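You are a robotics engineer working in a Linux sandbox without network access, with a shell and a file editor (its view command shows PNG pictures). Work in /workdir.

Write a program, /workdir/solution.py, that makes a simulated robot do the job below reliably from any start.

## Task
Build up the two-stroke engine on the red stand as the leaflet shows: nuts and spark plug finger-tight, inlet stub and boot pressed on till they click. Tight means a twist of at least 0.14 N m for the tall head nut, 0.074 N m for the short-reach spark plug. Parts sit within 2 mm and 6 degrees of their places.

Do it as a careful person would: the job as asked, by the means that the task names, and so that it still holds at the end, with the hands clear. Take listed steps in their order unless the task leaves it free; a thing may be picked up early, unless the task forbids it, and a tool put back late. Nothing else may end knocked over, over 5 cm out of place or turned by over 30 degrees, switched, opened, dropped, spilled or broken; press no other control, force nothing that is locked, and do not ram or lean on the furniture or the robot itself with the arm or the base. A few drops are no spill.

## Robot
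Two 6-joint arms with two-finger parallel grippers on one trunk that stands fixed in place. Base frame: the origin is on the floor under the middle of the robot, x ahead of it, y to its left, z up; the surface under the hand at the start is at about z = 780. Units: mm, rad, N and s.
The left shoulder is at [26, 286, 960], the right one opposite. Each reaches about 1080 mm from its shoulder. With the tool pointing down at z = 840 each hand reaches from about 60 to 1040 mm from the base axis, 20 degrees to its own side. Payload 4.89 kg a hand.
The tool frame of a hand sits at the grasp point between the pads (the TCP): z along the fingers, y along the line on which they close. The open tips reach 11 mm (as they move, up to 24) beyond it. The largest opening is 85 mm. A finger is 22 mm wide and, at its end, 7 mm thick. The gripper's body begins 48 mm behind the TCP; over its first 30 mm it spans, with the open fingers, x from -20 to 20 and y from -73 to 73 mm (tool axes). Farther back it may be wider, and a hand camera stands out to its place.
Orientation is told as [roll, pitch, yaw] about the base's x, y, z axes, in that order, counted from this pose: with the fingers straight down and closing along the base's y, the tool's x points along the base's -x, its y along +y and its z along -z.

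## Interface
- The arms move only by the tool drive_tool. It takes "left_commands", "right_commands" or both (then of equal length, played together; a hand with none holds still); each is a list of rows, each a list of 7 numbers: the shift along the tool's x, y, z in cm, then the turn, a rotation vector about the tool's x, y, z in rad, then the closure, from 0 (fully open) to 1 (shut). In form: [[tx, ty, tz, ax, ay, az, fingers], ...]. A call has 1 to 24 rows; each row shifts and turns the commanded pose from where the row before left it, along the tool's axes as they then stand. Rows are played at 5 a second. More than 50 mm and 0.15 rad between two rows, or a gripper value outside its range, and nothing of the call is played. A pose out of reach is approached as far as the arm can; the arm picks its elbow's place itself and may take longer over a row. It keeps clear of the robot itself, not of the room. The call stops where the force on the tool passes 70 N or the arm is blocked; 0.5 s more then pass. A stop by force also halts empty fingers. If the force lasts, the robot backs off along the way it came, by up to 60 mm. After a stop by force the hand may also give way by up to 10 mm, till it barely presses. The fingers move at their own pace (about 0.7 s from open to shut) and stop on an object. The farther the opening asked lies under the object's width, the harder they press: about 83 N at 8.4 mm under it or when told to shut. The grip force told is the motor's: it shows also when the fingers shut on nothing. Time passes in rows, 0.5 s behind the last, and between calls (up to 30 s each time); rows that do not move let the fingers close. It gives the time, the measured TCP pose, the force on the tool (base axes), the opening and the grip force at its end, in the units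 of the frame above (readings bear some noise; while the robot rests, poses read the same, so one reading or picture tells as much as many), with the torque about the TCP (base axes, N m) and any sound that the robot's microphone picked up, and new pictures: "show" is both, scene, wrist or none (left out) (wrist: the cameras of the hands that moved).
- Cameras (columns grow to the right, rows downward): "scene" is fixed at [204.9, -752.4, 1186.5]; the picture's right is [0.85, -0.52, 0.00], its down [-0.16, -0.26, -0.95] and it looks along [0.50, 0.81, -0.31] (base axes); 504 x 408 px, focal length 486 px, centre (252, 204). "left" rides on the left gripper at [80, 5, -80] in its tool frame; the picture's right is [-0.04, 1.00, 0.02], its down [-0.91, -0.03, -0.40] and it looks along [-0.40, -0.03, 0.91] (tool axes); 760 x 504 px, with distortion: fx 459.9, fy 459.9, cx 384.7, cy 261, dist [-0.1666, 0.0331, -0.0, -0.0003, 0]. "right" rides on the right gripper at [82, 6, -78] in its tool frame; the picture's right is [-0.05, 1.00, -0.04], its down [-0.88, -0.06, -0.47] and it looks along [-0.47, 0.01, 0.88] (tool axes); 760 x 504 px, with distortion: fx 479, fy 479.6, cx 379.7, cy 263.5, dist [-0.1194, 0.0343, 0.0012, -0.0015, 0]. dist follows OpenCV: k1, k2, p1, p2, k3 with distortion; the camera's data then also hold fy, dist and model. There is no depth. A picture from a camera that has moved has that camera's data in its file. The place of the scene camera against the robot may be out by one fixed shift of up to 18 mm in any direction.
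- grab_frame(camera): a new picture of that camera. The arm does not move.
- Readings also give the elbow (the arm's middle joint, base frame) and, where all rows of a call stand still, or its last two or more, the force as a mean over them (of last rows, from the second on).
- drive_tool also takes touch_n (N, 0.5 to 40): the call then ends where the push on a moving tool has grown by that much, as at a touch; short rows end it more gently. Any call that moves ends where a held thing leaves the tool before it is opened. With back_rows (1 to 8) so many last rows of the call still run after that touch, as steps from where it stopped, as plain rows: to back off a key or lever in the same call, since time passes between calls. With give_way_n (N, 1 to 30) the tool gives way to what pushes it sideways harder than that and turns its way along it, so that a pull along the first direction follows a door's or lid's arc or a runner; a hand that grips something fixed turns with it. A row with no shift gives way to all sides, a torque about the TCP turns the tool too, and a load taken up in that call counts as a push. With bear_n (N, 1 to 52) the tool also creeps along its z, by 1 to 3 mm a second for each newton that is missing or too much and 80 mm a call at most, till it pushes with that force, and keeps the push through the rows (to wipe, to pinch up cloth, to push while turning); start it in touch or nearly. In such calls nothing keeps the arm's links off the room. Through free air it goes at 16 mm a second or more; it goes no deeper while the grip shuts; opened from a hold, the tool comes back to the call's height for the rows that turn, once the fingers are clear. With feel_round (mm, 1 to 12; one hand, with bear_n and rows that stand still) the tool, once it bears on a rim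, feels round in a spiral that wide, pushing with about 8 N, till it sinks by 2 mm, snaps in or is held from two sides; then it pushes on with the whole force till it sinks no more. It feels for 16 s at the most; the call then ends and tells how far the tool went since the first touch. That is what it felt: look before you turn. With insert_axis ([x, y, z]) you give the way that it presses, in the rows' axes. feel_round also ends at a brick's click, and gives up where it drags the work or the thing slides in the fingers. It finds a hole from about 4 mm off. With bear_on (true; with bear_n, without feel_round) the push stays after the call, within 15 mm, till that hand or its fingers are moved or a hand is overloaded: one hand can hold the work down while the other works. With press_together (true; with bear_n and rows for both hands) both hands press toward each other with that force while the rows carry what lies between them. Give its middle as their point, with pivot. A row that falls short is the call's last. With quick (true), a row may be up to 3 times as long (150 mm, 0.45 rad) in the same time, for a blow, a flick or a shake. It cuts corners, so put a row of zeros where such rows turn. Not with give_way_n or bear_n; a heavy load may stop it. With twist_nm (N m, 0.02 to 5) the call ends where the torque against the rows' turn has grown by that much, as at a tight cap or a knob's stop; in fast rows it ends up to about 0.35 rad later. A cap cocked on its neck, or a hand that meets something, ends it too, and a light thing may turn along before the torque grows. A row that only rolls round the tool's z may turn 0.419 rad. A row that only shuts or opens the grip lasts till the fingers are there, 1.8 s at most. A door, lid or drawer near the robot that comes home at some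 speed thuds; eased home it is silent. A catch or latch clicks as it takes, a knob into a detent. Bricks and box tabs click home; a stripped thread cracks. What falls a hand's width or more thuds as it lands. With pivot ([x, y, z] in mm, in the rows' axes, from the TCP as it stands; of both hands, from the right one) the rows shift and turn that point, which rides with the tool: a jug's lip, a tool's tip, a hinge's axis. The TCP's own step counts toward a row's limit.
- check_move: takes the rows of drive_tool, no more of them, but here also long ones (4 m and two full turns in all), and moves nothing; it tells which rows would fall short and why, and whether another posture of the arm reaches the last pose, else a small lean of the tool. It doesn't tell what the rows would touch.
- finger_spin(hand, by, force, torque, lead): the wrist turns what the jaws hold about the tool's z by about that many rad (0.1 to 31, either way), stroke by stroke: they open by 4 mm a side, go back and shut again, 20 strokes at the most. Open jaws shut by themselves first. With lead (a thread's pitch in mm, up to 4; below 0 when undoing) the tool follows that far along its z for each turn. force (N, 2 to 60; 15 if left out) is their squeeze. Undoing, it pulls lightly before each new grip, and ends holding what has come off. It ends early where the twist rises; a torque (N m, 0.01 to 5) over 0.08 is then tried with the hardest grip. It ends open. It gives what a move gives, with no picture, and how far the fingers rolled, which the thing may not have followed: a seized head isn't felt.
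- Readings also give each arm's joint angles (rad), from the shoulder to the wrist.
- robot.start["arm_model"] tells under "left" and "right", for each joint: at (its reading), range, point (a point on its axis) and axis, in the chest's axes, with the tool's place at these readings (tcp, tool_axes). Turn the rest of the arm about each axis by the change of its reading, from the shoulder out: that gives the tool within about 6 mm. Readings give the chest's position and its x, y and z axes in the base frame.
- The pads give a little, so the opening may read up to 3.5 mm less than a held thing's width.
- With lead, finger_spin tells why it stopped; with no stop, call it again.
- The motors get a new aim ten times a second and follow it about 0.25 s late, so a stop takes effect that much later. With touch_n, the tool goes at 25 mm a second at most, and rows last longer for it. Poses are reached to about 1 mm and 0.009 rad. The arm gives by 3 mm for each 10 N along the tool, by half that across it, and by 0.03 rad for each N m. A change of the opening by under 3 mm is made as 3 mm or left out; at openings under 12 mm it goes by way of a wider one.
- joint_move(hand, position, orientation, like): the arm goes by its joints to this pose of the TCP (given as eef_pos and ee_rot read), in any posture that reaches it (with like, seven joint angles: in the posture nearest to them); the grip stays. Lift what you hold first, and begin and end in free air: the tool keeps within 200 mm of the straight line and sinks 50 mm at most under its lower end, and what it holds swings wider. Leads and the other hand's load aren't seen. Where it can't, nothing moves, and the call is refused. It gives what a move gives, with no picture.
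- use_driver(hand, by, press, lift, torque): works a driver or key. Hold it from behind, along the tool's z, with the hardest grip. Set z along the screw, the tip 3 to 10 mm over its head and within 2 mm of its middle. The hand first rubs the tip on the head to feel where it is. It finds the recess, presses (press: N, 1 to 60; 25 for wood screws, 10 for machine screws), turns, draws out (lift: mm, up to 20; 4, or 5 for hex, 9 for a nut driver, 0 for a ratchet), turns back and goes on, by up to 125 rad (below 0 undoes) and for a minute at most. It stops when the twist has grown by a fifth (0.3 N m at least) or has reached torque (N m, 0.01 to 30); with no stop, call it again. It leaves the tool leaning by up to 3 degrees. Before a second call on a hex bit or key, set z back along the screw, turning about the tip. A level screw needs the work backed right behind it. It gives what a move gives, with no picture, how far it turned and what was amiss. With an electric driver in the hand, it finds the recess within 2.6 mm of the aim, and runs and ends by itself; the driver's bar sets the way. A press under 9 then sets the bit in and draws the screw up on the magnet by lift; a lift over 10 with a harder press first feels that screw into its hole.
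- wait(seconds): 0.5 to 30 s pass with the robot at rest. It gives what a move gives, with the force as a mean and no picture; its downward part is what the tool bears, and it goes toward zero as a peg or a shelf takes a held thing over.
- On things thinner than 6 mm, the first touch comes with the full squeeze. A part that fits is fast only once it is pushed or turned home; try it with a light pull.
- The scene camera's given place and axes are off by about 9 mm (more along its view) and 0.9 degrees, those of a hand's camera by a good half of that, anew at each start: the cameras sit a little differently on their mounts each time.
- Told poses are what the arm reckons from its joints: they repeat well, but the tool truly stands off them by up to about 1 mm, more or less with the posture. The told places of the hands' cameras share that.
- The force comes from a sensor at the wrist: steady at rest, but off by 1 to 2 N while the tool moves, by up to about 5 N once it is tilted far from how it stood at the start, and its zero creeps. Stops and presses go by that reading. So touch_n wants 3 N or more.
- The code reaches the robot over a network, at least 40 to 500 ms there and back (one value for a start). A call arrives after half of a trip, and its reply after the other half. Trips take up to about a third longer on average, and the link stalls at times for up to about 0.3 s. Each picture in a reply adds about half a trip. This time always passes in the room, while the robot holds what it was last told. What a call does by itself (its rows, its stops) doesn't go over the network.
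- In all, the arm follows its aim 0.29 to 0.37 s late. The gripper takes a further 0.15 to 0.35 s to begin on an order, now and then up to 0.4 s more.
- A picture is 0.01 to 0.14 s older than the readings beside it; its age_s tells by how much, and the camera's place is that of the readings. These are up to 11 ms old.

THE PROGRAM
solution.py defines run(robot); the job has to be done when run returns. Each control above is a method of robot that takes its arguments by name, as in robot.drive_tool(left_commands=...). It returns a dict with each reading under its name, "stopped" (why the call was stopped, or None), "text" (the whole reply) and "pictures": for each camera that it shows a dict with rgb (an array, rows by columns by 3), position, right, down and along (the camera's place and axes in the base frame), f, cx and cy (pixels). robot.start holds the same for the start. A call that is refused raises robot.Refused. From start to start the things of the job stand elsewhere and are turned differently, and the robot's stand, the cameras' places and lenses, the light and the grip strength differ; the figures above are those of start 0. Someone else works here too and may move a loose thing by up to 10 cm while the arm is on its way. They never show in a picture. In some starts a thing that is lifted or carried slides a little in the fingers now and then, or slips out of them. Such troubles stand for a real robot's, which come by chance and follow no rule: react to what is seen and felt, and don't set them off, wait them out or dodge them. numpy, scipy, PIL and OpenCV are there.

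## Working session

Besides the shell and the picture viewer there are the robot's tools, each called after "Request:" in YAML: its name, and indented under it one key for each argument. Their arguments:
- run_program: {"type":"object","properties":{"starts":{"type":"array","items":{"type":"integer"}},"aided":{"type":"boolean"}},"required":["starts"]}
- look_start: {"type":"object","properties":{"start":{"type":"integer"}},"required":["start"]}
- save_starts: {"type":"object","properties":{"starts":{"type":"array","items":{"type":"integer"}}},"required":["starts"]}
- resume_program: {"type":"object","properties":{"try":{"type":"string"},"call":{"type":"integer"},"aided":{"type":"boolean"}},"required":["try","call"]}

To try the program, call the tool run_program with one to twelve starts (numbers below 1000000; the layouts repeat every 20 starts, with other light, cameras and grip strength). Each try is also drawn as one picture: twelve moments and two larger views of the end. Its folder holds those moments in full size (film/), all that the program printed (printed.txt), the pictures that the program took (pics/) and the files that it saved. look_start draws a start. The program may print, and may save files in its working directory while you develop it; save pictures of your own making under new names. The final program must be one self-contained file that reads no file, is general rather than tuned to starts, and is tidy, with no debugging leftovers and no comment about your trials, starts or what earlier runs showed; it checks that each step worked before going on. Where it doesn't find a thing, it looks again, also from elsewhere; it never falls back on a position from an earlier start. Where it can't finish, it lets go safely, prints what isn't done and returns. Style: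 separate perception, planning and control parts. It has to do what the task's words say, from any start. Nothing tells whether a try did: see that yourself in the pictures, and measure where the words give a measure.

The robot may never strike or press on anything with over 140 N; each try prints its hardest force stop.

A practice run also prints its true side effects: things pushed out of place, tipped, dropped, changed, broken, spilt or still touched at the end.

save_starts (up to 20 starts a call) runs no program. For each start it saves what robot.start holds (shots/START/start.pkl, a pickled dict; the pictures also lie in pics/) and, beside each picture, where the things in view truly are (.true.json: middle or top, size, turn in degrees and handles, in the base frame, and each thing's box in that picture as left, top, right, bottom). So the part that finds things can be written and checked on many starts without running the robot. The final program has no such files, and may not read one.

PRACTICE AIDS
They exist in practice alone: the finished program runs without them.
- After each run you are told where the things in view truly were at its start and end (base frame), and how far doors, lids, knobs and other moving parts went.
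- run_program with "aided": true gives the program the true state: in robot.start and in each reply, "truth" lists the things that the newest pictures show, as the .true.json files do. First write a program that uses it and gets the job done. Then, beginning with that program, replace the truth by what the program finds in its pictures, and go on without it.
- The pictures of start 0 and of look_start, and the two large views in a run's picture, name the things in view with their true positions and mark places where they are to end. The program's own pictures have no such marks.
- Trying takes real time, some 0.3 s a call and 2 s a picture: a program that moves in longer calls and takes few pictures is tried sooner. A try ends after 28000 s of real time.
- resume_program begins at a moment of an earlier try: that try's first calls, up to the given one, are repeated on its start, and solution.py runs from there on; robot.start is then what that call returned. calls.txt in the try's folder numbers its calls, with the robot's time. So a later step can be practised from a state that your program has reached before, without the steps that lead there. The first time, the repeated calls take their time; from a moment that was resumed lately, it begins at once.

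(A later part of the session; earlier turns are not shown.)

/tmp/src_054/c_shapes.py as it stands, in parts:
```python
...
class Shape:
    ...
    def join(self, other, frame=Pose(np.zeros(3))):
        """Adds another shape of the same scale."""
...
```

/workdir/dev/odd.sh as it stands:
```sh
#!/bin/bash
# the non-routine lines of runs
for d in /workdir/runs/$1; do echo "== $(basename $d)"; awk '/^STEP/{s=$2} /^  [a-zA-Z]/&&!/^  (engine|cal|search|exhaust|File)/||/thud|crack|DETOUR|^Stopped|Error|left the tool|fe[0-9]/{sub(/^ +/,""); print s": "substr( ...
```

```bash
cd /workdir; for d in runs/054_*; do echo "== $d"; grep -E "cal touch" $d/printed.txt; awk '/^STEP/{s=$2} /^    seat #/{printf "%s:%s ", s, $0; print ""}' $d/printed.txt | sed -E 's/ +seat #[0-9]+ //; s/ y.*//' | python3 -c "
import sys,re
o=[]
for l in sys.stdin:
    m=re.match(r'(\d+):([\d.]+) \[(.*)\]',l)
    if m: o.append('%s:%.1f'%(m.group(1),float(m.group(3).split()[2])))
print(' '.join(o))"; done
```

```text
== runs/054_start301
  cal touch 0.19
0:0.3 1:0.2 2:1.3 3:0.8 4:0.1 5:0.3 6:-0.5 7:-1.4 8:-0.3 9:0.0 10:-0.1 11:-0.3 12:8.0 12:-0.1 13:0.3 14:-0.2
== runs/054_start302
  cal touch 0.45
0:-0.3 1:-0.8 2:-0.7 3:-0.3 4:8.7 4:0.2 5:0.8 6:0.2 7:0.0 8:-0.0 9:-0.1 10:-1.0 11:-1.1 12:-0.6 13:-1.1 14:-0.9
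== runs/054_start305
  cal touch -0.31
0:0.1 1:0.3 2:2.0 2:0.7 3:0.3 4:9.3 4:-0.4 5:0.1 6:-0.5 7:-0.4 8:-0.4 9:-0.2 10:0.3 11:0.1 12:0.0 13:0.0 14:-0.2
== runs/054_start306
  cal touch 0.14
0:-0.1 1:-0.0 2:0.3 3:1.0 4:0.3 5:1.1 6:0.5 7:0.4 8:-0.5 9:-0.8 10:-0.8 11:-0.8 12:-0.6 13:-0.3 14:-0.6
== runs/054_start307
  cal touch -0.06
0:0.7 1:0.2 2:1.9 2:0.8 3:1.1 4:-0.5 5:-0.1 6:-0.9 7:-0.4 8:1.1 9:0.3 10:0.0 11:0.2 12:-0.8 13:0.1 14:0.2 15:-0.1
== runs/054_start308
  cal touch 1.01
0:0.4 1:-0.3 2:0.1 3:-0.5 4:-1.3 5:-1.1 6:-2.0 7:-2.1 8:-0.9 9:0.0 10:-0.6 11:-1.1 12:-1.0 13:-0.9
== runs/054_start309
  cal touch -0.04
0:0.9 1:0.4 2:0.1 3:0.0 4:8.3 4:-0.3 5:0.1 6:-0.4 7:-0.2 8:-0.5 9:-0.2 10:-0.2 11:-0.1 12:0.6 13:0.3 14:0.3
== runs/054_start311
  cal touch 0.08
0:0.8 1:0.5 2:1.4 3:2.0 3:1.0 4:3.2 4:3.5 4:3.3 4:-0.5 5:0.1 6:-0.9 7:-0.4 8:-0.2 9:0.2 10:0.3 11:-0.6 12:0.3 13:0.2 14:0.5
== runs/054_start313
  cal touch 0.27
0:0.3 1:0.3 2:0.3 3:0.8 4:0.3 5:0.6 6:0.1 7:0.4 8:-0.3 9:-0.7 10:-0.1 11:-0.7 12:-0.3 13:-0.6
== runs/054_start315
  cal touch 0.35
0:0.4 1:0.2 2:0.5 3:0.8 4:-0.8 5:-0.3 6:-0.8 7:-1.1 8:0.7 9:0.2 10:0.1 11:-0.1 12:-0.1 13:0.1
== runs/054_start318
  cal touch 0.06
0:0.1 1:0.3 2:-0.2 3:0.3 4:0.7 5:1.3 6:0.1 7:28.1 7:0.7 8:0.1 9:-0.3 10:-1.0 11:-1.0 12:-0.2 13:-0.1 14:-0.4 15:5.7 15:-0.5
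== runs/054_start319
  cal touch 0.07
0:0.1 1:0.5 2:1.2 3:0.4 4:8.7 4:3.3 5:3.9 5:3.5 5:3.6 5:3.4 5:3.8 5:3.7
```

```bash
cd /workdir; dev/odd.sh '054_*' 100 14
```

```text
== 054_start301
2: 284 be8,fe3.5 d[-0.1 -0.8  0. ] F[2.7 0.1 1.4] Tz0.01 w9.2/93 it sank and bears again, or is held fr
3: 368 be8,fe3.5 d[-1.3  0.2 -2.4] F[2.6 7.3 6.6] Tz-0.05 w9.2/92  
4: the base gasket slipped out
12: the nut has slid in the fingers
13: the nut has moved
14: 1128 be8,fe3.5 d[ 0.1 -0.2  0. ] F[ 5.9 -2.4 -0.9] Tz0.50 w12.8/71 it sank and bears again, or is he
15: plan DETOUR nut [ 505. -255.  791.] 4.9/2.1 a-2.07 h7 p1 s0 open 8.0 fall 0.0
15: the nut has moved
15: 1328 be8,fe3.5 d[0.6 1.  0.2] F[ 4.1 -3.9 -1.8] Tz0.58 w12.8/74 it sank and bears again, or is held 
== 054_start302
1: 248  d[0. 0. 0.] F[-0.2  0.5 -0.3] Tz0.01 w28.7/2 the held thing left the tool; the commanded pose i
1: 289  d[-0.2 -0.4 35.8] F[ 0.   0.1 -0.1] Tz-0.02 w21.1/0 the held thing left the tool; the commanded
13: the nut has moved
14: plan DETOUR nut [ 384. -316.  804.] 4.9/2.2 a1.57 h10 p1 s0 E open 8.0 fall 0.0
14: the nut has moved
14: plan DETOUR nut [ 381. -313.  804.] 4.7/2.0 a1.57 h10 p1 s0 E open 8.0 fall 0.0
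15: plan DETOUR nut [ 548. -368.  804.] 4.3/1.7 a2.07 h7 p1 s0 open 8.0 fall 0.0
== 054_start305
1: 280  d[ 0.  -0.5 24.7] F[ 0.2  0.  -0.2] Tz-0.01 w18.8/0 the held thing left the tool; the commanded
3: 445 be8,fe3.5 d[-0.4 -1.4 -3.6] F[6.6 4.3 6.9] Tz0.08 w9.2/70  
15: plan DETOUR nut [ 709. -413.  793.] 5.3/2.5 a-1.57 h10 p1 s0 E open 8.0 fall 0.0
== 054_start306
0: 199 be8,fe3.5 d[  0.6   0.1 -22.8] F[ 0.1 -0.1  1.4] Tz0.03 w20.8/30 it sank and bears again, or is 
1: 225  d[ 0.1  0.  -0.8] F[-0.7 -0.1  0.7] Tz0.01 w25.2/3 the held thing left the tool; the commanded 
2: 309 be8,fe3.5 d[-0.5  0.9 -2.9] F[-5.4 -4.1  8.1] Tz-0.10 w9.2/38  
3: the dowel is gone from its place
3: 460 be8,fe3.5 d[-0.2  1.2 -2.5] F[-4.7 -3.9  8.7] Tz-0.05 w9.2/38  
14: plan DETOUR nut [ 419. -245.  792.] 4.6/1.8 a1.57 h10 p1 s0 E open 8.0 fall 0.0
15: plan DETOUR nut [ 530. -362.  791.] 4.5/1.9 a1.57 h10 p1 s0 E open 8.0 fall 0.0
15: the nut has moved
15: plan DETOUR nut [ 529. -363.  791.] 4.6/2.0 a1.57 h10 p1 s0 E open 8.0 fall 0.0
== 054_start307
1: 263  d[-0.6 -0.6 34.3] F[ 0.2  0.4 -0.8] Tz-0.01 w19.7/0 the held thing left the tool; the commanded
2: 309 be8,fe3.5 d[ 0.4  0.3 -1.1] F[ 0.1 -0.6  0.8] Tz-0.09 w9.6/59 it sank and bears again, or is hel
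11: plan DETOUR spark plug [ 560. -232.  803.] 4.2/0.5 a1.07 h42 p4 s0 open 8.0 fall 0.0
12: the nut is gone from its place
12: the nut has moved
13: plan DETOUR nut [585. -89. 800.] 4.9/2.1 a1.57 h10 p1 s0 E open 8.0 fall 0.0
13: the nut has moved
13: plan DETOUR nut [ 730. -270.  800.] 5.0/2.3 a1.57 h10 p1 s7 E open 8.0 fall 0.0
13: the nut has moved
13: plan DETOUR nut [ 668. -154.  800.] 4.6/1.9 a2.07 h7 p1 s0 open 8.0 fall 0.0
14: plan DETOUR nut [582. -93. 800.] 4.8/2.0 a1.57 h10 p1 s0 E open 8.0 fall 0.0
15: plan DETOUR nut [ 723. -268.  800.] 6.0/3.4 a1.57 h10 p1.5 s-13 open 8.0 fall 0.0
== 054_start308
2: 342 be8,fe3.5 d[-0.4 -0.3 -3.9] F[-2.8 -0.2  0. ] Tz-0.05 w10.4/33 it sank and bears again, or is he
3: the dowel is gone from its place
14: the nut has moved
14: 1329 be8,fe3.5 d[ 0.4 -0.3 -2.2] F[-2.5  3.6  3.2] Tz-0.66 w12.7/32 it sank and bears again, or is h
== 054_start309
1: 241  d[0.1 0.  0. ] F[-0.7  0.3  3.7] Tz-0.01 w22.3/53 the held thing left the tool; the commanded p
1: 263 be8,fe3.5 d[-0.7 -0.5 -8.6] F[-0.3 -0.2  1.4] Tz0.00 w30.1/48 it sank and bears again, or is hel
2: the dowel is gone from its place
2: 410 be8,fe3.5 d[-0.4 -0.4 -2.1] F[-2.2  0.9  2.1] Tz-0.06 w9.5/60 it sank and bears again, or is hel
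3: make room
14: plan DETOUR nut [ 494. -196.  794.] 4.6/1.8 a-2.07 h7 p1 s0 open 8.0 fall 0.0
14: the nut has moved
15: plan DETOUR nut [ 508. -258.  786.] 4.2/1.7 a2.07 h7 p1 s0 open 8.0 fall 0.0
15: the nut has moved
== 054_start311
0: plan DETOUR reed block [ 694. -167.  805.] 12.0/3.2 a1.25 h27 p4 s0 open 8.0 fall 0.0
1: 309  d[ 0.3 -1.2 25.7] F[ 0.3 -0.3 -0.2] Tz-0.01 w19.2/0 the held thing left the tool; the commanded
2: 352 be8,fe3.5 d[ 0.4  0.3 -0.5] F[-0.2 -1.6  2.4] Tz0.08 w9.6/78 it sank and bears again, or is held
3: 437 be8,fe3.5 d[-1.8 -0.9 -1.1] F[8.2 4.9 4.8] Tz-0.06 w9.6/78  
      7 4: the base gasket slipped out
5: the barrel has moved
6: the head gasket has moved
7: the head has moved
14: plan DETOUR nut [ 537. -367.  799.] 5.0/2.3 a2.07 h7 p1 s0 open 8.0 fall 0.0
15: plan DETOUR nut [ 661. -268.  799.] 5.5/2.8 a1.57 h10 p1.5 s-8 open 8.0 fall 0.0
== 054_start313
1: 293  d[-0.7 -0.4 25. ] F[ 0.2 -0.3  0. ] Tz0.00 w18.2/0 the held thing left the tool; the commanded 
14: plan DETOUR nut [502. -47. 779.] 5.2/2.4 a1.57 h10 p-2.5 s0 E open 8.0 fall 0.0
14: 1246  d[ -84.6 -220.    32. ] F[ 0.6  0.8 -1. ] Tz0.03 w9.5/0 the held thing left the tool; the comm
14: stopped in row 24 (right hand): the held thing left the tool; the commanded pose is now the measured
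14: plan DETOUR nut [ 493. -288.  779.] 5.6/3.0 a1.57 h10 p1 s0 E open 8.0 fall 0.0
14: the nut has moved
== 054_start315
2: 342 be8,fe3.5 d[ 0.2 -0.2 -0.3] F[ 0.3  0.2 -0.5] Tz-0.02 w9.7/40 it sank and bears again, or is hel
3: 444 be8,fe3.5 d[ 0.9  0.6 -1.4] F[ 0.8 -0.2  1.7] Tz0.03 w9.7/43 it sank and bears again, or is held
12: the nut is gone from its place
13: 1160 be8,fe3.5 d[0. 0. 0.] F[-2.3 -0.9 -2.2] Tz-0.11 w13.7/45 it sank and bears again, or is held fr
14: the nut has moved
== 054_start318
7: 562  d[ -21.6 -142.3  162.7] F[0.1 1.4 0.5] Tz0.00 w10.8/0 the held thing left the tool; the command
7: stopped in row 18 (left hand): the held thing left the tool; the commanded pose is now the measured 
15: plan DETOUR nut [ 603. -143.  788.] 4.8/2.0 a1.57 h10 p1 s0 E open 8.0 fall 0.0
15: 1288  d[ -0.3   0.  166.4] F[-0.2 -0.7 -0.8] Tz-0.07 w4.8/0 the held thing left the tool; the comman
15: stopped in row 7 (right hand): the held thing left the tool; the commanded pose is now the measured 
15: plan DETOUR nut [ 628. -332.  779.] 4.6/2.0 a1.57 h10 p1 s0 E open 8.0 fall 0.0
16: plan DETOUR spark plug [ 699. -135.  792.] 5.1/3.0 a1.57 h30.5 p3 s0 E open 8.0 fall 0.0
== 054_start319
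0: 224 be8,fe3.5 d[ -1.3  -0.3 -23.3] F[-0.2 -0.5  0.7] Tz0.01 w21.1/41 it sank and bears again, or is 
1: 292  d[-0.3 -1.2 23.3] F[ 0.3  0.4 -0.5] Tz-0.01 w19.6/0 the held thing left the tool; the commanded
5: 564 be8,fe3.5 d[-0.8 -0.5  0.1] F[ 2.1 -0.4 -5.2] Tz-0.03 w23.7/67 it sank and bears again, or is he
5: Stopped: the barrel does not get onto its seat. Not done: barrel, head gasket, head, washer, washer,
```

```bash
cd /workdir; awk '/^STEP 2/{p=1} p' runs/054_start319/printed.txt | cut -c1-150 | head -120
```

```text
STEP 2 dowel t 299 call 127 real 805
    plan seat [ 769. -362.  799.] 0.3/0.0 a0.50 h10.5 p2.5 s4 open 8.0 fall 0.0
    again #37 0.78 [ 0.08 -0.03  0.  ] 0 deg
      308 to4 d[ -0.4  -0.6 -10.8] F[-1.1 -2.5 -0.2] Tz0.21 w17.8/0  
    hand #38 0.66 [-0.69  0.3   0.38] [ 0.  0. -0.] w9.6/69
    hand #39 0.80 [ 0.35 -0.09 -0.19] [-0. -0.  0.] w9.6/69
    follow 0.79 [-0.17  0.19  0.  ] 0.03
      321 to4.5 d[ 0.3 -0.2 -2.6] F[-1.6 -3.4 -0.6] Tz0.19 w9.6/68 STOP 
      323 be8 d[ -0.5  -0.4 -12.5] F[-2.  -5.4  0.2] Tz0.18 w9.6/69  
      325 to4.5 d[ -0.5  -0.1 -21.9] F[-1.1 -3.3 -1.1] Tz0.17 w9.6/69 STOP 
      327 be8 d[  0.4   0.  -16.1] F[-2.9 -5.8  0.3] Tz0.13 w9.6/68  
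      328 to4.5 d[-0.2 -0.1 -7.8] F[-1.8 -3.2 -1.6] Tz0.14 w9.6/69 STOP 
      330 be8 d[  0.4   0.2 -15.9] F[-4.2 -6.6  1.4] Tz0.23 w9.6/69  
      331 to4.5 d[-0.3 -0.2 -4.1] F[-0.4 -2.8 -0.8] Tz0.10 w9.6/69 STOP 
      333 be8 d[ -0.2   0.2 -14. ] F[-2.2 -6.1  1. ] Tz0.19 w9.6/68  
      334 to4.5 d[ 0.2 -0.3 -1.1] F[-1.7 -2.4 -1.1] Tz0.12 w9.6/69 STOP 
      336 be8 d[ 0.1  0.3 -3.1] F[-6.5 -6.7  6.8] Tz0.19 w9.6/68  
      337 to4.5 d[ 0.  -0.3 -1.5] F[-0.7 -2.5 -4.7] Tz0.15 w9.6/68 STOP 
    lower aim [-0.16  0.65] left 2.2 meets 100.0 fall 0.0
      347 to6 d[  0.    0.2 -12.9] F[-1.4 -2.3  0.1] Tz0.17 w16.3/0  
      350 be14 d[-0.1 -0.1 -0.8] F[-2.6 -3.7 14. ] Tz0.16 w9.6/69  
      354 to6 d[ 0.4  0.  -3.7] F[-0.5 -3.  -0.3] Tz0.23 w18.1/0  
      357 be30 d[-0.5  0.1 -0.2] F[-4.8 -8.7 28.6] Tz0.25 w9.6/69  
    follow 0.79 [-0.43 -0.03  0.  ] 0.00
    seat #41 0.76 [-0.08  0.04  1.21] y0.5 t0.1
dowel: on
STEP 3 dowel t 369 call 172 real 893
    plan seat [ 632. -370.  799.] 3.0/0.0 a0.50 h10.5 p2.5 s4 open 8.0 fall 17.0
    again #42 0.74 [ 0.67 -0.23  0.  ] 0 deg
      381 to4 d[  0.2   1.1 -11.3] F[-0.3  0.   0.3] Tz0.01 w17.0/0  
    hand #43 0.66 [ 0.42 -0.14 -0.23] [ 0. -0. -0.] w9.6/69
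    hand #44 0.82 [-0.15  0.27  0.08] [ 0.  0. -0.] w9.6/69
    follow 0.78 [0.13 0.04 0.  ] 0.03
      397 to4.5 d[ 0.2 -0.2 -9.7] F[ 0.2  1.  -0.7] Tz0.08 w9.6/68  
      398 to4.5 d[  0.1   0.1 -12.5] F[ 0.1 -0.3 -1.1] Tz-0.05 w9.6/69 STOP 
      400 be8 d[ -0.1  -0.1 -16.1] F[ 0.9  0.4 -0.8] Tz0.06 w9.6/68  
      403 to4.5 d[  0.   -0.2 -49.3] F[-0.2  0.7 -0.1] Tz0.03 w9.6/69  
    lower aim [-0.19  0.08] left 15.7 meets 100.0 fall 16.8
      414 to6 d[ -0.3  -0.5 -14.7] F[ 0.7  1.2 -0.3] Tz0.11 w15.9/0  
      417 be14 d[ 0.4  0.2 -1.7] F[-1.5  2.7 14.1] Tz-0.01 w9.6/69  
      421 to6 d[-1.1 -0.7 -0.4] F[0.3 1.1 1.4] Tz0.04 w18.5/0  
      424 be30 d[ 0.5  0.2 -0.4] F[-1.7 -0.3 31. ] Tz0.07 w9.6/69  
    follow 0.72 [ 0.38 -0.03  0.  ] 0.04
    seat #46 0.76 [ 0.11 -0.19  0.41] y-0.3 t0.2
dowel: on
STEP 4 base gasket t 441 call 213 real 969
    plan seat [481. 126. 808.] 1.2/0.0 a0.00 h0 p3.2 s0 open 8.0 fall 3.6
    again #47 0.73 [-0.03 -0.23  0.  ] 0 deg
      457 to4 d[-0.4 -1.1 -7.4] F[ 0.4  0.2 -0.3] Tz0.01 w82.5/0  
    light w 73.8 asked 73.7 reads 74.0 f 1.5
    levels 73.4:4.4 73.7:1.5
    hand #48 0.68 [ 0.9   0.03 -0.  ] [ 0.  -0.   0.2] w74.0/1
    hand #49 0.70 [-0.79 -0.03  0.  ] [ 0.   0.  -0.3] w74.0/0
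    follow 0.55 [-0.09  0.31  0.  ] -0.00
      483 to4.5 d[ 0.6 -0.3 -8.9] F[ 0.2  0.1 -0.2] Tz0.00 w74.0/1  
      488 to4.5 d[ -0.3   0.  -83.4] F[-0.2 -0.6  1.1] Tz0.01 w74.0/0 STOP 
    lower aim [-0.    0.19] left 6.6 meets 95.2 fall 3.7
    follow 0.42 [0.08 0.12 0.  ] -0.05
    seat #51 0.68 [ 0.96 -0.12  8.68] y0.8 t6.0
      516 to5 d[ -0.4   0.2 -96.9] F[0.  0.  1.6] Tz-0.01 w50.3/0 STOP 
      518 be8 d[-0.1  0.1 -0.5] F[-1.2  0.7  7.9] Tz-0.04 w50.3/1  
    follow 0.47 [-0.33 -0.03  0.  ] -0.03
    seat #53 0.71 [-0.17  0.3   3.34] y-0.4 t0.6
base gasket: on
STEP 5 barrel t 527 call 261 real 1070
    plan seat [582. 139. 833.] 0.1/0.0 a0.00 h59 p4 s0 open 8.0 fall 0.0
    again #54 0.75 [ 0.26 -0.39  0.  ] 0 deg
      538 to4 d[ -0.7   0.3 -25.1] F[ 0.2  0.  -0.3] Tz0.02 w31.8/0  
    hand #55 0.72 [ 0.23  0.34 -0.  ] [-0.  -0.  -0.5] w23.7/67
    hand #56 0.73 [0.43 0.21 0.  ] [-0. -0. -0.] w23.7/67
    follow 0.63 [0.29 0.04 0.  ] 0.00
      553 to4.5 d[ 0.4  0.1 -8.4] F[ 0.   0.  -5.3] Tz0.01 w23.7/67  
      557 to4.5 d[ -0.5   0.7 -84.8] F[ 0.2 -0.2 -5. ] Tz-0.01 w23.7/67 STOP 
      559 be8 d[ 0.1 -0.1  0. ] F[-0.8  0.2  2.4] Tz-0.01 w23.7/68  
      564 be8,fe3.5 d[-0.8 -0.5  0.1] F[ 2.1 -0.4 -5.2] Tz-0.03 w23.7/67 it sank and bears again, or is held from two sides; the commanded pose 
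      566 be25 d[ 0.   0.2 -0.1] F[-2.7  2.4 21. ] Tz-0.02 w23.7/67  
      568 be15 d[0. 0. 0.] F[-1.4  1.5  9.7] Tz-0.01 w23.7/67  
    lower aim [ 0.07 -0.54] left 3.1 meets 94.0 fall 0.0
    follow 0.33 [-0.07  0.06  0.  ] -0.12
    seat #58 0.69 [ 0.03 -0.25  3.85] y0.2 t0.3
      590 to5 d[ -0.3  -0.8 -21.1] F[0.  0.4 1.2] Tz0.00 w43.3/0 STOP 
      591 be15 d[-0.4 -0.4 -0.3] F[-1.6  1.1 14.5] Tz0.00 w44.0/3  
    follow 0.31 [ 0.   -0.28  0.  ] 0.06
    seat #60 0.66 [ 0.31 -0.27  3.52] y0.1 t0.5
      612 to5 d[  0.3  -0.1 -21.6] F[-0.3  0.4  0.9] Tz-0.01 w42.9/0 STOP 
      614 be15 d[ 0.   0.  -0.1] F[-2.   1.9 15. ] Tz-0.03 w42.9/2  
    follow 0.32 [-0.21  0.12  0.  ] -0.11
    seat #62 0.69 [ 0.24 -0.22  3.63] y0.3 t0.4
      633 to5 d[ -0.5   0.  -21.6] F[-0.5  1.   1.2] Tz0.00 w43.3/0 STOP 
      634 be15 d[-0.2 -0.1 -0.2] F[-2.9  2.5 14.4] Tz0.00 w43.7/3  
    follow 0.31 [ 0.26 -0.14  0.  ] 0.13
    seat #64 0.63 [ 0.28 -0.18  3.43] y0.1 t0.5
      655 to5 d[ -0.6  -0.2 -21.6] F[-0.3  0.2  0.5] Tz0.01 w42.9/0 STOP 
      657 be15 d[-0.2 -0.2 -0.2] F[-1.5 -0.1 14.5] Tz0.00 w43.3/2  
    follow 0.33 [-0.26 -0.03  0.  ] 0.01
    seat #66 0.68 [ 0.15 -0.03  3.75] y0.1 t0.4
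      674 to5 d[ -0.4  -0.1 -21.6] F[-0.1 -0.2  0.4] Tz-0.01 w42.5/0 STOP 
      676 be15 d[-0.1  0.  -0.1] F[-1.5  1.3 14.6] Tz-0.04 w42.9/2  
    follow 0.33 [ 0.18 -0.01 -0.  ] -0.05
    seat #68 0.66 [ 0.15 -0.03  3.71] y0.1 t0.3
Stopped: the barrel does not get onto its seat. Not done: barrel, head gasket, head, washer, washer, washer, washer, nut, nut, nut, nut, spark plug, b
                                                                                                                                                      
END real 1403 step 5 the barrel does not get onto its seat
```

```bash
cd /workdir; cat src/j_job.py
```

```text
# =====================================================================================
# The job
# =====================================================================================

def fetch(fitter, step, failed):
    """Takes up one part of the step's kind, if need be by way of a free spot. Returns how it can go on its seat."""
    bench = fitter.bench
    for _ in range(24):
        fitter.locate(step.kind)
        for arm in fitter.by_preference():
            planner = Planner(bench, step, arm.linkage, failed)
            transfer = planner.choose()
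            if transfer.thing:
                break
        try:
            if transfer.thing:
                fitter.use(arm.side)
                fitter.take(transfer.thing, transfer.grasp, firmer=len(failed) % 3 == 2)
                if transfer.to_seat:
                    return planner.placing(fitter.load.grasp) or transfer.placing
                fitter.put_down(fitter.load.grasp.tool_at(transfer.placing.part), transfer.placing.part)
            else:
                fitter.make_room(step.kind)
        except Moved as news:
            print(f"  {news}")
        except Setback as setback:
            print(f"  {setback}")
            fitter.free_hand()
            if transfer.thing:
                failed.append((transfer.grasp.grip, transfer.grasp.tool_at(transfer.thing.pose)))
            if step.kind in SMALL_PARTS and not fitter.astray:
                fitter.survey_tray()
    raise Unfinished(f"the {step.kind.name} could not be taken")


def carry_out(fitter, step):
    """Does one step of the leaflet, and sees that the part sits as it should."""
    bench = fitter.bench
    fitter.use("right" if step.kind in SMALL_PARTS else "left")
    for arm in fitter.arms.values():
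        arm.clicked = False
    offset, failed = None, []       # the part's pose relative to its seat, once it is seen there
    for _ in range(6):
        redone = placed = offset is not None
        fastened = False
        try:
            if not placed:
                fitter.put_on(step, fetch(fitter, step, failed))
                placed = True
            if step.pitch:
                fitter.screw_home(step, offset.p[2] if redone else step.rests)
            elif step.snug:
                fitter.push_home(step, offset.p[2] if redone else step.rests)
            elif step.clicks or redone:
                fitter.press_on(step, offset.p[2] if redone else step.meets)
            fastened = True
        except Setback as setback:
            print(f"  {setback}")
            fitter.free_hand()
        offset = fitter.inspect(step, placed)
        if offset is None:
            fitter.astray = Thing(step.kind, bench.seat(step)) if placed else fitter.astray
            continue
        fitter.astray = None
        needs_fastening = step.clicks or step.pitch or (step.snug and not redone)
        if offset.p[2] < (step.slack if redone else 1.7) and (fastened or not needs_fastening):
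            return bench.note_fitted(step, offset)
    raise Unfinished(f"the {step.kind.name} does not get onto its seat")


def run(robot):
    fitter = Fitter(robot)
    try:
        fitter.survey()
        for step in STEPS:
            carry_out(fitter, step)
            print(f"{step.kind.name}: on")
    except Exception as reason:     # whatever it is, the hand has to let go safely
        left = [step.kind.name for step in STEPS if not fitter.bench or step not in fitter.bench.fitted]
        print(f"Stopped: {reason}. Not done: {', '.join(left)}.")
        fitter.free_hand()
    with suppress(Setback):
        fitter.park()
```

```bash
cd /workdir; ls runs/054_start319 | head -20; cat src/h_looks.py
```

```text
calls.txt
film
film.png
log.pkl
pics
printed.txt
solution.py
# =====================================================================================
# Control: getting about and looking
# =====================================================================================

ROUND_ENGINE = [(-1.3, 0.2), (0, 0.65), (0, -0.4), (1.3, 0.2), (0.6, 0.5), (0, 0.15), (-0.6, 0.5), (-0.9, 0.8), (0.9, 0.8)]
FROM_ABOVE = [(1.4, -0.1), (0, 0.2), (0, -0.9), (-1.4, -0.1), (-0.7, 0.1), (0.7, 0.1), (0, -0.3), (0, 0.5)]
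CLOSE_PAIR = [(-0.7, 0.15), (0.7, 0.15), (0.6, 0.5), (-0.6, 0.5), (0, 0.6)]
ALL_ROUND = [(0, -0.45), (1.4, 0), (-1.4, 0), (0, 0.15), (0, -0.95), (2.6, 0), (-2.6, 0), (0.7, 0.5), (-0.7, 0.5)]
ROUND_BARREL = [(0, -0.55), (0, -0.95), (1.6, 0.0), (0, 0.2), (-1.6, 0.0), (-0.8, 0.1), (0.8, 0.1), (2.4, 0.0)]
SMALL_PARTS = (REED, STUB, DOWEL, WASHER, NUT, PLUG, BOOT)
LARGE_PARTS = (BASE_GASKET, BARREL, HEAD_GASKET, HEAD)
TABLE_Z = 780.0                 # roughly; only for aiming the first pictures
RACK_SIDE = (-30, 260, 0)       # likewise: the large parts lie to the left of the engine, the small ones to its right


class Unfinished(Exception):
    """The job cannot go on."""


class Scout:
    """Moves one hand at a time over the bench, and keeps what is known of the bench up to date."""

    def __init__(self, robot):
        self.arms = {side: Arm(robot, side) for side in ("left", "right")}
        self.arm, self.bench = self.arms["left"], None

    def use(self, side):
        """Goes on with this hand, with the other one out of its way."""
        if self.arm.side != side:
            self.park()
            self.arm = self.arms[side]

    def by_preference(self):
        """Both arms, the one in use first."""
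        return sorted(self.arms.values(), key=lambda arm: arm is not self.arm)

    def park(self):
        self.go(self.arm.linkage.parked)

    def go(self, goal, carried=np.zeros((0, 3))):
        """Moves the hand over all that is in the way. `carried` are points on its load, in the tool's frame."""
        arm = self.arm
        for _ in range(3):
            way = route(arm.linkage, self.relief(), arm.pose, goal, arm.asked_width, carried)
            stopped = arm.swing(way, 32 if len(carried) else 45)
            if stopped and (len(carried) and arm.emptied or "left the tool" not in stopped):
                raise Setback(stopped)
            if norm(goal.p - arm.pose.p) < 8:
                return
        raise Setback("the hand does not get to its place")

    def relief(self):
        """The heights of all that is known to stand about; before anything is known, a safe level."""
        return self.bench.relief(self.bench.engine.p, 2.0) if self.bench else Relief(TABLE_Z + 240, [], np.zeros(3), 2.0, cells=2)

    def touch_down(self, pose):
        """Sets the shut fingertips down in this pose."""
        self.arm.asked_width = 0.0
        self.go(pose.shifted(UP * 25))
        self.arm.settle(pose.shifted(UP * 15))
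        self.arm.move(pose.shifted(-UP * 8), 4.0, touch_n=5)

    def touch_tray(self, tips):
        """Sets the shut fingertips down near the tray's middle. Returns by how much it lies higher than it looked."""
        middle = self.bench.boards[TRAY].pose.p
        tool = foothold(self.bench, self.arm.linkage, tips, lambda spots: norm(spots - middle))
        if not tool:
            raise Setback("there is no room for the fingers on the tray")
        self.touch_down(tool)
        return self.arm.pose.p[2] - tool.p[2]

    def look(self, target, distance, angles, count, covers=()):
        """Pictures of the target from the first so many of these angles that the hand can get to."""
        arm, relief, views = self.arm, self.relief(), []
        arm.asked_width = OPEN
        for pose in viewpoints(arm.linkage, relief, arm.camera, target, distance, angles, covers):
            with suppress(Setback):
                self.go(pose)
                views.append(arm.picture())
            if len(views) == count:
                break
        return views

    def look_over(self, centre, reach=220):
        """Pictures from four sides of the bench round a centre."""
        return self.look(at_height(centre, self.bench.engine.p[2]), reach * self.arm.focal / 305, FROM_ABOVE, 4)

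    def survey(self):
        """Calibrates both hands' cameras and finds the engine, the boards and the parts."""
        self.survey_tray(self.survey_right())
        with suppress(Setback):
            self.feel_height()
        self.survey_left()

    def survey_right(self):
        """Finds the engine and the tray. Returns the pictures of the tray."""
        self.use("right")
        rough, far_view = self.seek_engine()
        engine_views = self.look(rough(UP * 90), 310, ROUND_ENGINE, 5)
        calibrate([far_view] + engine_views)
        self.bench = bench = Bench(find_engine(rough, engine_views).pose)
        tray, tray_views = self.seek_tray()
        tray_views += self.look_over(tray.pose.p)
        calibrate([far_view] + engine_views + tray_views)
        engine = find_engine(bench.engine, engine_views)
        if engine.sureness < 0.9:
            raise Unfinished("the engine is not seen clearly")
        bench.engine, bench.boards[TRAY] = engine.pose, tray
        return tray_views

    def survey_tray(self, views=None):
        """Finds the tray and the small parts that are still wanted, afresh."""
        bench, centre = self.bench, self.bench.boards[TRAY].pose.p
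        views = views or self.look_over(centre)
        bench.boards[TRAY] = bench.find_tray(centre, 72, views)
        bench.loose = [thing for thing in bench.loose if thing.kind not in SMALL_PARTS]
        wanted = Counter(step.kind for step in STEPS if step.kind in SMALL_PARTS and step not in bench.fitted)
        self.note([thing for thing in bench.search(wanted, centre, 210, views) if thing.sureness > 0.87])

    def feel_height(self):
        """Sets all heights right by touch; pictures leave a millimetre or two of doubt how far back the camera sits."""
        arm, error = self.arm, self.touch_tray(FLAT_TIPS)
        arm.rise(25, 8.0)
        if abs(error) < 3.5:
            arm.mount.error = arm.mount.error.shifted(-UP * error @ arm.camera.R)
            self.bench.shift(UP * error)

    def survey_left(self):
        self.use("left")
        bench = self.bench
        centre = bench.engine.p + RACK_SIDE
        views = self.look(centre, 0.95 * self.arm.focal, [(0, -0.3), (0, 0), (0, 0.3)], 1) + self.look_over(centre)
        calibrate(views + self.look(bench.engine(UP * 90), 310, ROUND_ENGINE, 4))
        found = bench.search(Counter(LARGE_PARTS), centre, (260, 190), views, upright=True)
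        self.note([thing for thing in found if thing.sureness > 1])

    def note(self, things):
        """Adds newly found things to what is known of the bench."""
        self.bench.loose += things
        if RACK not in self.bench.boards and all(map(self.bench.of_kind, GASKETS)):
            self.bench.place_rack()
        for thing in things:
            if thing.kind is BARREL:
                self.seek_exhaust(thing)

    def seek_exhaust(self, barrel):
        """Looks at the barrel from more and more sides, till it is plain which way round it stands."""
        views = []
        for angles in ROUND_BARREL:
            views += self.look(barrel.middle, 270, [angles], 1)
            barrel.pose, lead = exhaust_side(barrel, views)
            if lead > 40:
                return
        if lead < 0:
            self.bench.doubt(barrel)    # it is upside down, or no barrel at all

    def seek_engine(self):
        for x, y in ((600, 0), (450, 0), (750, 0), (600, -200), (600, 200)):
            for view in self.look(np.array([x, y, TABLE_Z]), 540, [(-0.5, 0.1), (0, 0.35)], 1):
                engine = spot_engine(view, TABLE_Z)
                if engine.sureness > 0.95:
                    return engine.pose, view
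        raise Unfinished("the engine is not found")

    def seek_tray(self):
        for shift in ((-40, -260, 0), (-160, -260, 0), (80, -260, 0), (-40, -420, 0)):
            centre = self.bench.engine.p + shift
            views = self.look(centre, 0.95 * self.arm.focal, [(0, -0.3), (0, 0), (0, 0.3)], 1)
            tray = views and self.bench.find_tray(centre, 150, views)
            if tray and tray.sureness > 1:
                return tray, views
        raise Unfinished("the tray is not found")

    def haunts(self, kind):
        """Where to look for a thing of this kind, as centres and reaches: its board first, then farther afield."""
        tray, engine = self.bench.boards[TRAY].pose.p, self.bench.engine.p
        home = tray if kind in SMALL_PARTS else engine + RACK_SIDE
        corners = np.array([(-1, -1, 0), (1, -1, 0), (1, 1, 0), (-1, 1, 0)])
        return ([(home, 220), (engine, 220)] + [(home + 65 * corner, 150) for corner in corners]
                + [(middle + 150 * corner, 220) for middle in (home, engine) for corner in corners])

    def seek(self, kind, haunts):
        """Looks for one more thing of a kind in each of these places in turn. Returns whether it is found."""
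        bench, best = self.bench, Thing(kind, self.bench.engine)
        for tried, (centre, reach) in enumerate(haunts):
            views = self.look_over(centre, reach)
            for thing in views and bench.search({kind: 2}, centre, reach, views, doubted=bench.doubted):
                if thing.sureness > 0.72:
                    best = best_of([best, self.examine(thing)])
                    if best.sureness > 1:
                        break
                    bench.doubted.append(thing)
            if best.sureness > np.interp(tried, [0, 11, 13], [1, 0.87, 0.7]):   # less will do as the places run out
                self.note([best])
                return True
        return False

    def examine(self, thing):
        """What a close look from several sides shows at the thing's place."""
        bench, views, target = self.bench, [], thing.middle + UP * 4
        covers = [(body, place) for body, place in bench.bodies([]) if body.distance(place.inverse()(target)) > 0]
        for distance in np.array([1, 1.55, 2.4]) * (160 + 2 * thing.kind.radius):
            if len(views) < 3:
                views += self.look(target, distance, ALL_ROUND, 3 - len(views), covers)
        bench.loose = [other for other in bench.loose if other is not thing]
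        seen = views and bench.search({thing.kind: 1}, thing.middle, 24, views, [thing.pose])
        return best_of([replace(thing, score=0.0), *seen])

    def confirm(self, thing):
        """Sets right what is known of a loose thing. Returns whether it is still there."""
        seen = self.examine(thing)
        if seen.sureness > (0.85 if thing.sureness > 0.85 else 0.65):
            thing.pose = seen.pose
            self.note([thing])
        return thing in self.bench.loose

    def inspect(self, step, expected):
        """Looks at the step's seat. Returns the part's pose relative to the seat, or None if it isn't there."""
        bench = self.bench
        target = bench.seat(step)(UP * step.kind.height)
        views = self.look(target, 200, CLOSE_PAIR, 2)
        if not views:
            raise Unfinished(f"the seat of the {step.kind.name} cannot be seen")
        bench.follow_engine(views, target, [(step.kind.shape, bench.seat(step))])
        seen = bench.on_seat(step, views)
        return bench.seat(step).inverse() @ seen.pose if seen.sureness > (0.65 if expected else 1.02) else None
```

```bash
cd /workdir; cat src/e_world.py; cat dev/data.py
```

```text
# =====================================================================================
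# Perception: what is known of the bench
# =====================================================================================

def spot_engine(view, table_z):
    """The engine, roughly, in one picture from afar."""
    places = busiest(CRANKCASE, grid(view.on_level([view.centre], table_z)[0], 280, 9), [view], 0.5)
    guesses = sweep(CRANKCASE.shape, stances(CRANKCASE, 1.0), places, [view], 9, 6)
    return measure_engine(guesses, [view], 0)


def measure_engine(guesses, views, rise):
    doubt = leeway((9, 9, rise), (0, 0, 0.2), 0.05)
    poses = [fit(CRANKCASE.shape, guess, views, doubt, (), (12, 9, 6, 4, 3, 2, 2), np.zeros(3)) for guess in guesses]
    return best_of(Thing(CRANKCASE, pose, support(CRANKCASE.shape, pose, views)) for pose in poses)


def find_engine(rough, views):
    """The engine's place and size, from calibrated views and a rough pose."""
    poses = [Pose(UP * z, rough.R, size) for size in (0.95, 1.0, 1.05) for z in range(-24, 25, 6)]
    engine = measure_engine(sweep(CRANKCASE.shape, poses, grid(rough.p, 48, 6), views, 6, 3), views, 9)
    return measure_engine(turned_about(engine.pose, engine.pose.p, 4), views, 9)   # deck and studs are square


class Bench:
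    """The engine with the parts put on it so far, the two boards, and the parts that still lie about."""

    def __init__(self, engine):
        self.engine = engine                    # its pose; the origin is on the table
        self.fitted = {}                        # for each step done, the part's pose in the engine's frame
        self.boards = {}                        # the tray, the rack, and for each kind of gasket its trestle
        self.tray_slid = False                  # whether the tray has been moved to make room; that is done once at most
        self.loose = []
        self.doubted = []                       # things that a close look did not bear out, or that are not to be had

    def of_kind(self, kind):
        return [thing for thing in self.loose if thing.kind is kind]

    def shift(self, by):
        self.engine = self.engine.shifted(by)
        for thing in [*self.boards.values(), *self.loose]:
            thing.pose = thing.pose.shifted(by)

    def engine_shape(self):
        shape = Shape().join(CRANKCASE.shape)
        for step, pose in self.fitted.items():
            shape.join(step.kind.shape, pose)
        return shape

    def covers(self):
        return [(self.engine_shape(), self.engine)]

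    def fixtures(self):
        return self.covers() + [(TRAY.shape, self.boards[TRAY].pose)]

    def bodies(self, things):
        return self.covers() + [(thing.kind.shape, thing.pose) for thing in [*self.boards.values(), *things]]

    def relief(self, centre, cell, *without):
        bodies = self.bodies(thing for thing in self.loose if thing not in without)
        known = np.vstack([[(0, -700, 0), (0, 700, 0)]] + [pose(shape.corners[0]) for shape, pose in self.bodies(self.loose)])
        ahead, aside, _ = (known - self.engine.p).T
        behind = Pose(self.engine.p + (max(185, ahead[np.abs(aside + 40) < 200].max() + 95), -40, 0))
        return Relief(self.engine.p[2], [*bodies, (LEAFLET_ROOM, behind)], centre, cell, known)

    def seat(self, step):
        """The pose in which the step's part belongs."""
        foot = np.array(step.seat, float)
        for done, pose in self.fitted.items():
            if done.kind is step.on:
                foot[:2] = pose(UP * (foot[2] + step.meets - pose.p[2]))[:2]
        return self.engine @ Pose(foot)

    def note_fitted(self, step, offset):
        """Adds the step's part to the engine. A rigid part that is home has its height from its seat, not from pictures."""
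        offset = offset if step.kind in GASKETS else replace(offset, p=offset.p * FLAT)
        self.fitted[step] = self.engine.inverse() @ self.seat(step) @ offset

    def follow_engine(self, views, about, covers=(), shift=4.0):
        """Corrects the engine's pose by what the pictures show of it round a point. Returns how well it then fits."""
        about = self.engine.inverse()(about)
        shape = self.engine_shape().near(about, 110)
        doubt = leeway((shift, shift, 0.0), (0, 0, shift / 100))
        guesses, reaches = [self.engine], (4, 3, 2, 2)
        if shift > 1:
            middle = at_height(self.engine(about), self.engine.p[2] + 100)
            turned = [Pose(np.zeros(3), turn_z(yaw)) @ self.engine.shifted(-middle) for yaw in (-0.06, 0, 0.06)]
            guesses, reaches = guesses + sweep(shape, turned, grid(middle, 21, 3), views, 3, 2), (9, 6, 4, 3, 2, 2)
        poses = [fit(shape, guess, views, doubt, covers, reaches, about) for guess in guesses]
        scores = [support(shape, pose, views, covers) for pose in poses]
        if max(scores) > 0.25:
            self.engine = poses[np.argmax(scores)]
        return max(scores)

    def follow_nest(self, view):
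        """Corrects the tray's pose by what a picture shows of its nest. Returns how it has slid."""
        tray, before = self.boards[TRAY], self.boards[TRAY].pose
        tray.pose = fit(TRAY.shape.near(NEST.p, 45), before, [view], leeway((2, 2, 0), (0, 0, 0.02)), (), (9, 6, 4, 3, 2))
        return tray.pose @ before.inverse()

    def on_seat(self, step, views):
        """The part that the pictures show on the step's seat, or on the way down to it."""
        kind, seat, covers = step.kind, self.seat(step), self.covers()
        doubt = leeway((1, 1, 3), (0.02, 0.02, 0.03 if kind.folds else 0.3))
        best = Thing(kind, seat)
        for z in np.arange(0, step.meets, 3):
            if z < 8 or best.sureness < 1:
                guesses = rolled(kind, seat @ Pose(UP * z))
                poses = [fit(kind.shape, guess, views, doubt, covers, (4, 3, 2, 2)) for guess in guesses]
                best = best_of([best] + [rated(kind, pose, views, covers) for pose in poses])
        return best_of([best, refine(kind, best.pose, views, covers, **LOOSELY)]) if kind in GASKETS else best

    def search(self, wanted, centre, reach, views, hints=(), doubted=(), upright=False):
        """Finds things that rest on the table, the tray or the engine, across a low edge, or as in one of the hints."""
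        covers = self.fixtures()
        ground = Relief(self.engine.p[2], covers, centre, 2.0, cells=400)
        fitted = [Thing(step.kind, self.engine @ pose) for step, pose in self.fitted.items()]
        known = [*self.loose, *self.boards.values(), *fitted, Thing(CRANKCASE, self.engine)]
        rings = [self.seat(step) for step in STEPS if step.kind is WASHER] + [self.boards[TRAY].pose @ Pose(np.array(RING_HOLDER))]
        known += [Thing(WASHER, ring) for ring in rings]    # these look like washers

        def places_for(kind):
            places = grid(at_height(centre, 0), reach, kind.step)
            for thing in known:
                if thing.kind is kind:
                    places = places[norm((places - thing.middle)[:, :2]) > 8]
            low, high = ground.heights(places, -6), ground.heights(places, 20)
            edge = (high - low > 4) & (high - low < 18)
            levels = np.r_[ground.heights(places), high[edge], (low + high)[edge] / 2]
            return np.vstack([places, places[edge], places[edge]]) + np.outer(levels, UP)

        def judged(thing):
            thing = grounded(top_up(thing), ground.heights(thing.middle[None])[0], views, covers)
            return credited(thing, ground, views, covers, doubted)

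        seen = []
        for kind, count in wanted.items():
            things = []
            for tilts in [(0,)] if upright else zip(kind.tilts) if kind in CASTINGS else [kind.tilts]:
                things += candidates(kind, stances(kind, self.engine.scale, tilts), places_for(kind), views, count, covers)
            things += [polished(refine(kind, hint, views, covers), views, covers) for hint in hints]
            things = [judged(thing) for thing in things]
            likeliest = pick_out({kind: count + 2}, things, known)
            unsure = [thing for thing in likeliest if thing.sureness < 1.2]
            seen += things + [judged(tipped(thing, views, covers)) for thing in unsure if len(likeliest) - len(unsure) < count]
        return pick_out(wanted, seen, known)

    def find_tray(self, centre, reach, views):
        places = grid(at_height(centre, self.engine.p[2]), reach, TRAY.step)
        guesses = sweep(TRAY.shape, stances(TRAY, self.engine.scale), places, views, TRAY.step, 8)
        level = dict(rise=0.0, tilt=0.0)
        return best_of(right_way_round(refine(TRAY, guess, views, **level), views, **level) for guess in guesses)

    def place_rack(self):
        """The rack lies under the two gaskets."""
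        scale = self.engine.scale
        base, head = (self.of_kind(kind)[0].pose.p - UP * TRESTLE.height * scale for kind in GASKETS)
        for key, kind, place in ((RACK, RACK, base), (BASE_GASKET, TRESTLE, base), (HEAD_GASKET, TRESTLE, head)):
            self.boards[key] = Thing(kind, Pose(place, turn_z(heading(base - head)), scale))

    def doubt(self, thing):
        """Forgets a thing that was not to be had where it was seen."""
        self.loose.remove(thing)
        self.doubted.append(thing)

    def hemmed_in(self, kind):
        """Whether a thing of this kind lies where the tray and the engine's stand are close together."""
        return any(all(shape.distance(pose.inverse()(thing.middle)) < 25 + kind.height for shape, pose in self.fixtures())
                   for thing in self.of_kind(kind))

    def nested(self, kind):
        """The thing of this kind that lies in the tray's nest, if any."""
        to_nest = (self.boards[TRAY].pose @ NEST).inverse()
        return next((thing for thing in self.of_kind(kind) if all(np.abs(to_nest(thing.middle)[:2]) < NEST_ROOM)), None)

    def free_perches(self, thing):
        """The raised places from which a flat thing can be taken by its edges, each with what it costs."""
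        board, spots = PERCHES[thing.kind]
        others = [other.middle for other in self.loose if other is not thing]
        spots = self.boards[board].pose(spots) if board in self.boards else []
        return [(spot, min(k, 1.5)) for k, spot in enumerate(spots) if all(norm(spot - at) > 20 for at in others)]

    def free_spots(self, without, count):
        """Places on and beside the tray where a thing can be put down, each with how crowded it is."""
        tray = self.boards[TRAY].pose
        relief = self.relief(tray.p, 2.0, without)
        spots = tray(grid(np.array([40.0, 0.0, 0.0]), (140, 100), 10))
        spots[:, 2] = relief.heights(spots)
        spots = spots[(relief.heights(spots, 14) - relief.heights(spots, -14) < 0.5) & (spots[:, 2] < tray.p[2] + 11)]
        room = sum(relief.heights(spots, r) - relief.heights(spots, -min(r, 32)) < 0.5 for r in (20, 26, 32, 40, 50))
        crowding, found = 0.4 * (5 - room) + norm(spots - without.middle) / 1000, []
        for k in np.argsort(crowding):
            if len(found) < count and all(norm(spots[k] - spot) > 35 for spot, _ in found):
                found.append((spots[k], crowding[k]))
        return found


import glob,pickle,sys,os,time,json
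sys.path.insert(0,'/workdir')
from mont import mont
for f in sorted(glob.glob('/workdir/src/*.py')): exec(compile(open(f).read(),f,'exec'))
KINDS={k.name:k for k in list(globals().values()) if isinstance(k,Kind)}; SHAPES={n:k.shape for n,k in KINDS.items()}
np.set_printoptions(precision=2,suppress=True,linewidth=170)
def survey(s):
    d=[x for x in glob.glob(f'/workdir/runs/00[567]_start{s}')][0]
    L=pickle.load(open(d+'/log.pkl','rb')); fs=sorted(glob.glob(d+'/pics/*.png'))[3:]
    M={'left':Mount(),'right':Mount()}; out=[]
    for e,f in zip(L['log'],fs):
        assert e['side'] in f
        v=View(dict(e['cam'],rgb=cv2.imread(f)[:,:,::-1]),M[e['side']]); v.tag=e['tag']; v.side=e['side']; v.read=e['read']; v.target=e['target']
        v.tool=Pose(np.array(e['read'][v.side+'_eef_pos']),Rotation.from_euler('xyz',e['read'][v.side+'_ee_rot']).as_matrix()@FINGERS_DOWN)
        if 'mask_hand' in globals(): mask_hand(v,v.tool,85)
        out.append(v)
    cf=f'/workdir/dev/cal/{s}.pkl'
    if os.path.exists(cf):
        for k,(p,R) in pickle.load(open(cf,'rb')).items(): M[k].error=Pose(p,R)
    return out,L['truth']
def scale_of(T):
    nom={'finn':(84,97,79),'gree':(76,76),'cyli':(84,84,24),'reed':(40,46,40),'rubb':(31,31,32)}
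    a=np.array([(x,n) for t in T for x,n in zip(t.get('size',()),nom.get(t['name'][:4],()))]); return a[:,0]@a[:,1]/(a[:,1]@a[:,1])
def rect(v,pose,z,x0,x1,y0,y1,k=4,grid=10):
    X,Y=np.meshgrid(np.arange(x0,x1,1/k),np.arange(y1,y0,-1/k))
    im=sample(v.rgb,v.project(pose(np.dstack([X,Y,X*0+z]))),cv2.INTER_CUBIC,cv2.BORDER_CONSTANT)[:,:,::-1].copy()
    for x in range(-300,300,grid):
        for y in range(-300,300,grid): cv2.circle(im,(int((x-x0)*k),int((y1-y)*k)),2 if x==0 or y==0 else 1,(0,255,0) if x*y else (255,0,0),-1)
    return im
def tpose(T,name,i=0):
    t=[t for t in T if t['name'].startswith(name)][i]
    return Pose(np.array([*t['centre'][:2],t['foot_top_z'][0]]),turn_z(np.radians(t['yaw'])),scale_of(T))
def runview(f,mount):
    return View(dict(json.load(open(f+'.json')),rgb=cv2.imread(f+'.png')[:,:,::-1]),mount)
def overlay(v,items,k=2,half=None,covers=(),centre=None,gain=1):
    im=cv2.resize(v.rgb[:,:,::-1],None,fx=k,fy=k,interpolation=cv2.INTER_CUBIC); allp=[]
    if gain!=1: im=cv2.convertScaleAbs(im,alpha=gain)
    for sh,po in items:
        sh=SHAPES[sh] if isinstance(sh,str) else sh
        _,px,n=visible_edges(sh,po,v,covers); allp.append(v.project(po(sh.edges[:,0].mean(0))))
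        if not len(px): continue
        o,c=edge_offsets(v,px,n,2.)
        for p,g in zip(px,c*np.exp(-.5*o*o/.81)): cv2.circle(im,tuple(np.round(((p+.5)*k-.5)*8).astype(int)),7,(0,255,0) if g>.4 else (255,0,255),-1,cv2.LINE_AA,3)
    if half:
        c=(np.mean(allp,0) if centre is None else v.project(centre))*k
        im=cv2.warpAffine(im,np.array([[1,0,round(half-c[0])],[0,1,round(half-c[1])]],float),(2*half,2*half))
    return im
def label(im,t,y=14):
    im=np.ascontiguousarray(im); cv2.putText(im,str(t),(3,y),0,.45,(0,0,0),3); cv2.putText(im,str(t),(3,y),0,.45,(255,255,255),1); return im
def loadrun(d):
    d=glob.glob(f'/workdir/runs/{d}')[0]
    L=pickle.load(open(d+'/log.pkl','rb')); fs=[f for f in glob.glob(d+'/pics/*.png') if 'scene' not in f and '/000_' not in f]
    fs.sort(key=lambda f:int(os.path.basename(f).split('_')[0]))
    M={'left':Mount(),'right':Mount()}
    for k,t in L['mounts'].items(): M[k].error=Pose(*t)
    def get(i):
        e,f=L['log'][i],fs[i]; assert e['side'] in f
        v=runview(f[:-4],M[e['side']]); v.side=e['side']; v.tool=Pose(*e['tool']); v.width=e['width']; v.e=e; v.file=f; v.i=i
        v.fits=[(t,k,Pose(*p),sc) for t,k,p,sc in e['fits']]
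        mask_hand(v,v.tool,v.width); return v
    get.L=L; get.n=len(L['log']); get.dir=d
    return get
def benchof(get,k):
    R=get.L['states'][k]; b=Bench(Pose(*R['engine'])); b.fitted={STEPS[i]:Pose(*p) for i,p in R['fitted']}
    b.boards={KINDS[n]:Thing(KINDS[n],Pose(*p)) for n,p in R['boards']}; b.loose=[Thing(KINDS[n],Pose(*p),.6) for n,p in get.L['states'][min(get.L['states'])]['loose']]; b.boards.pop(TRESTLE,0)
    if all(map(b.of_kind,GASKETS)): b.place_rack()
    b.loose=[Thing(KINDS[n],Pose(*p),.6) for n,p in R['loose']]; return b
```

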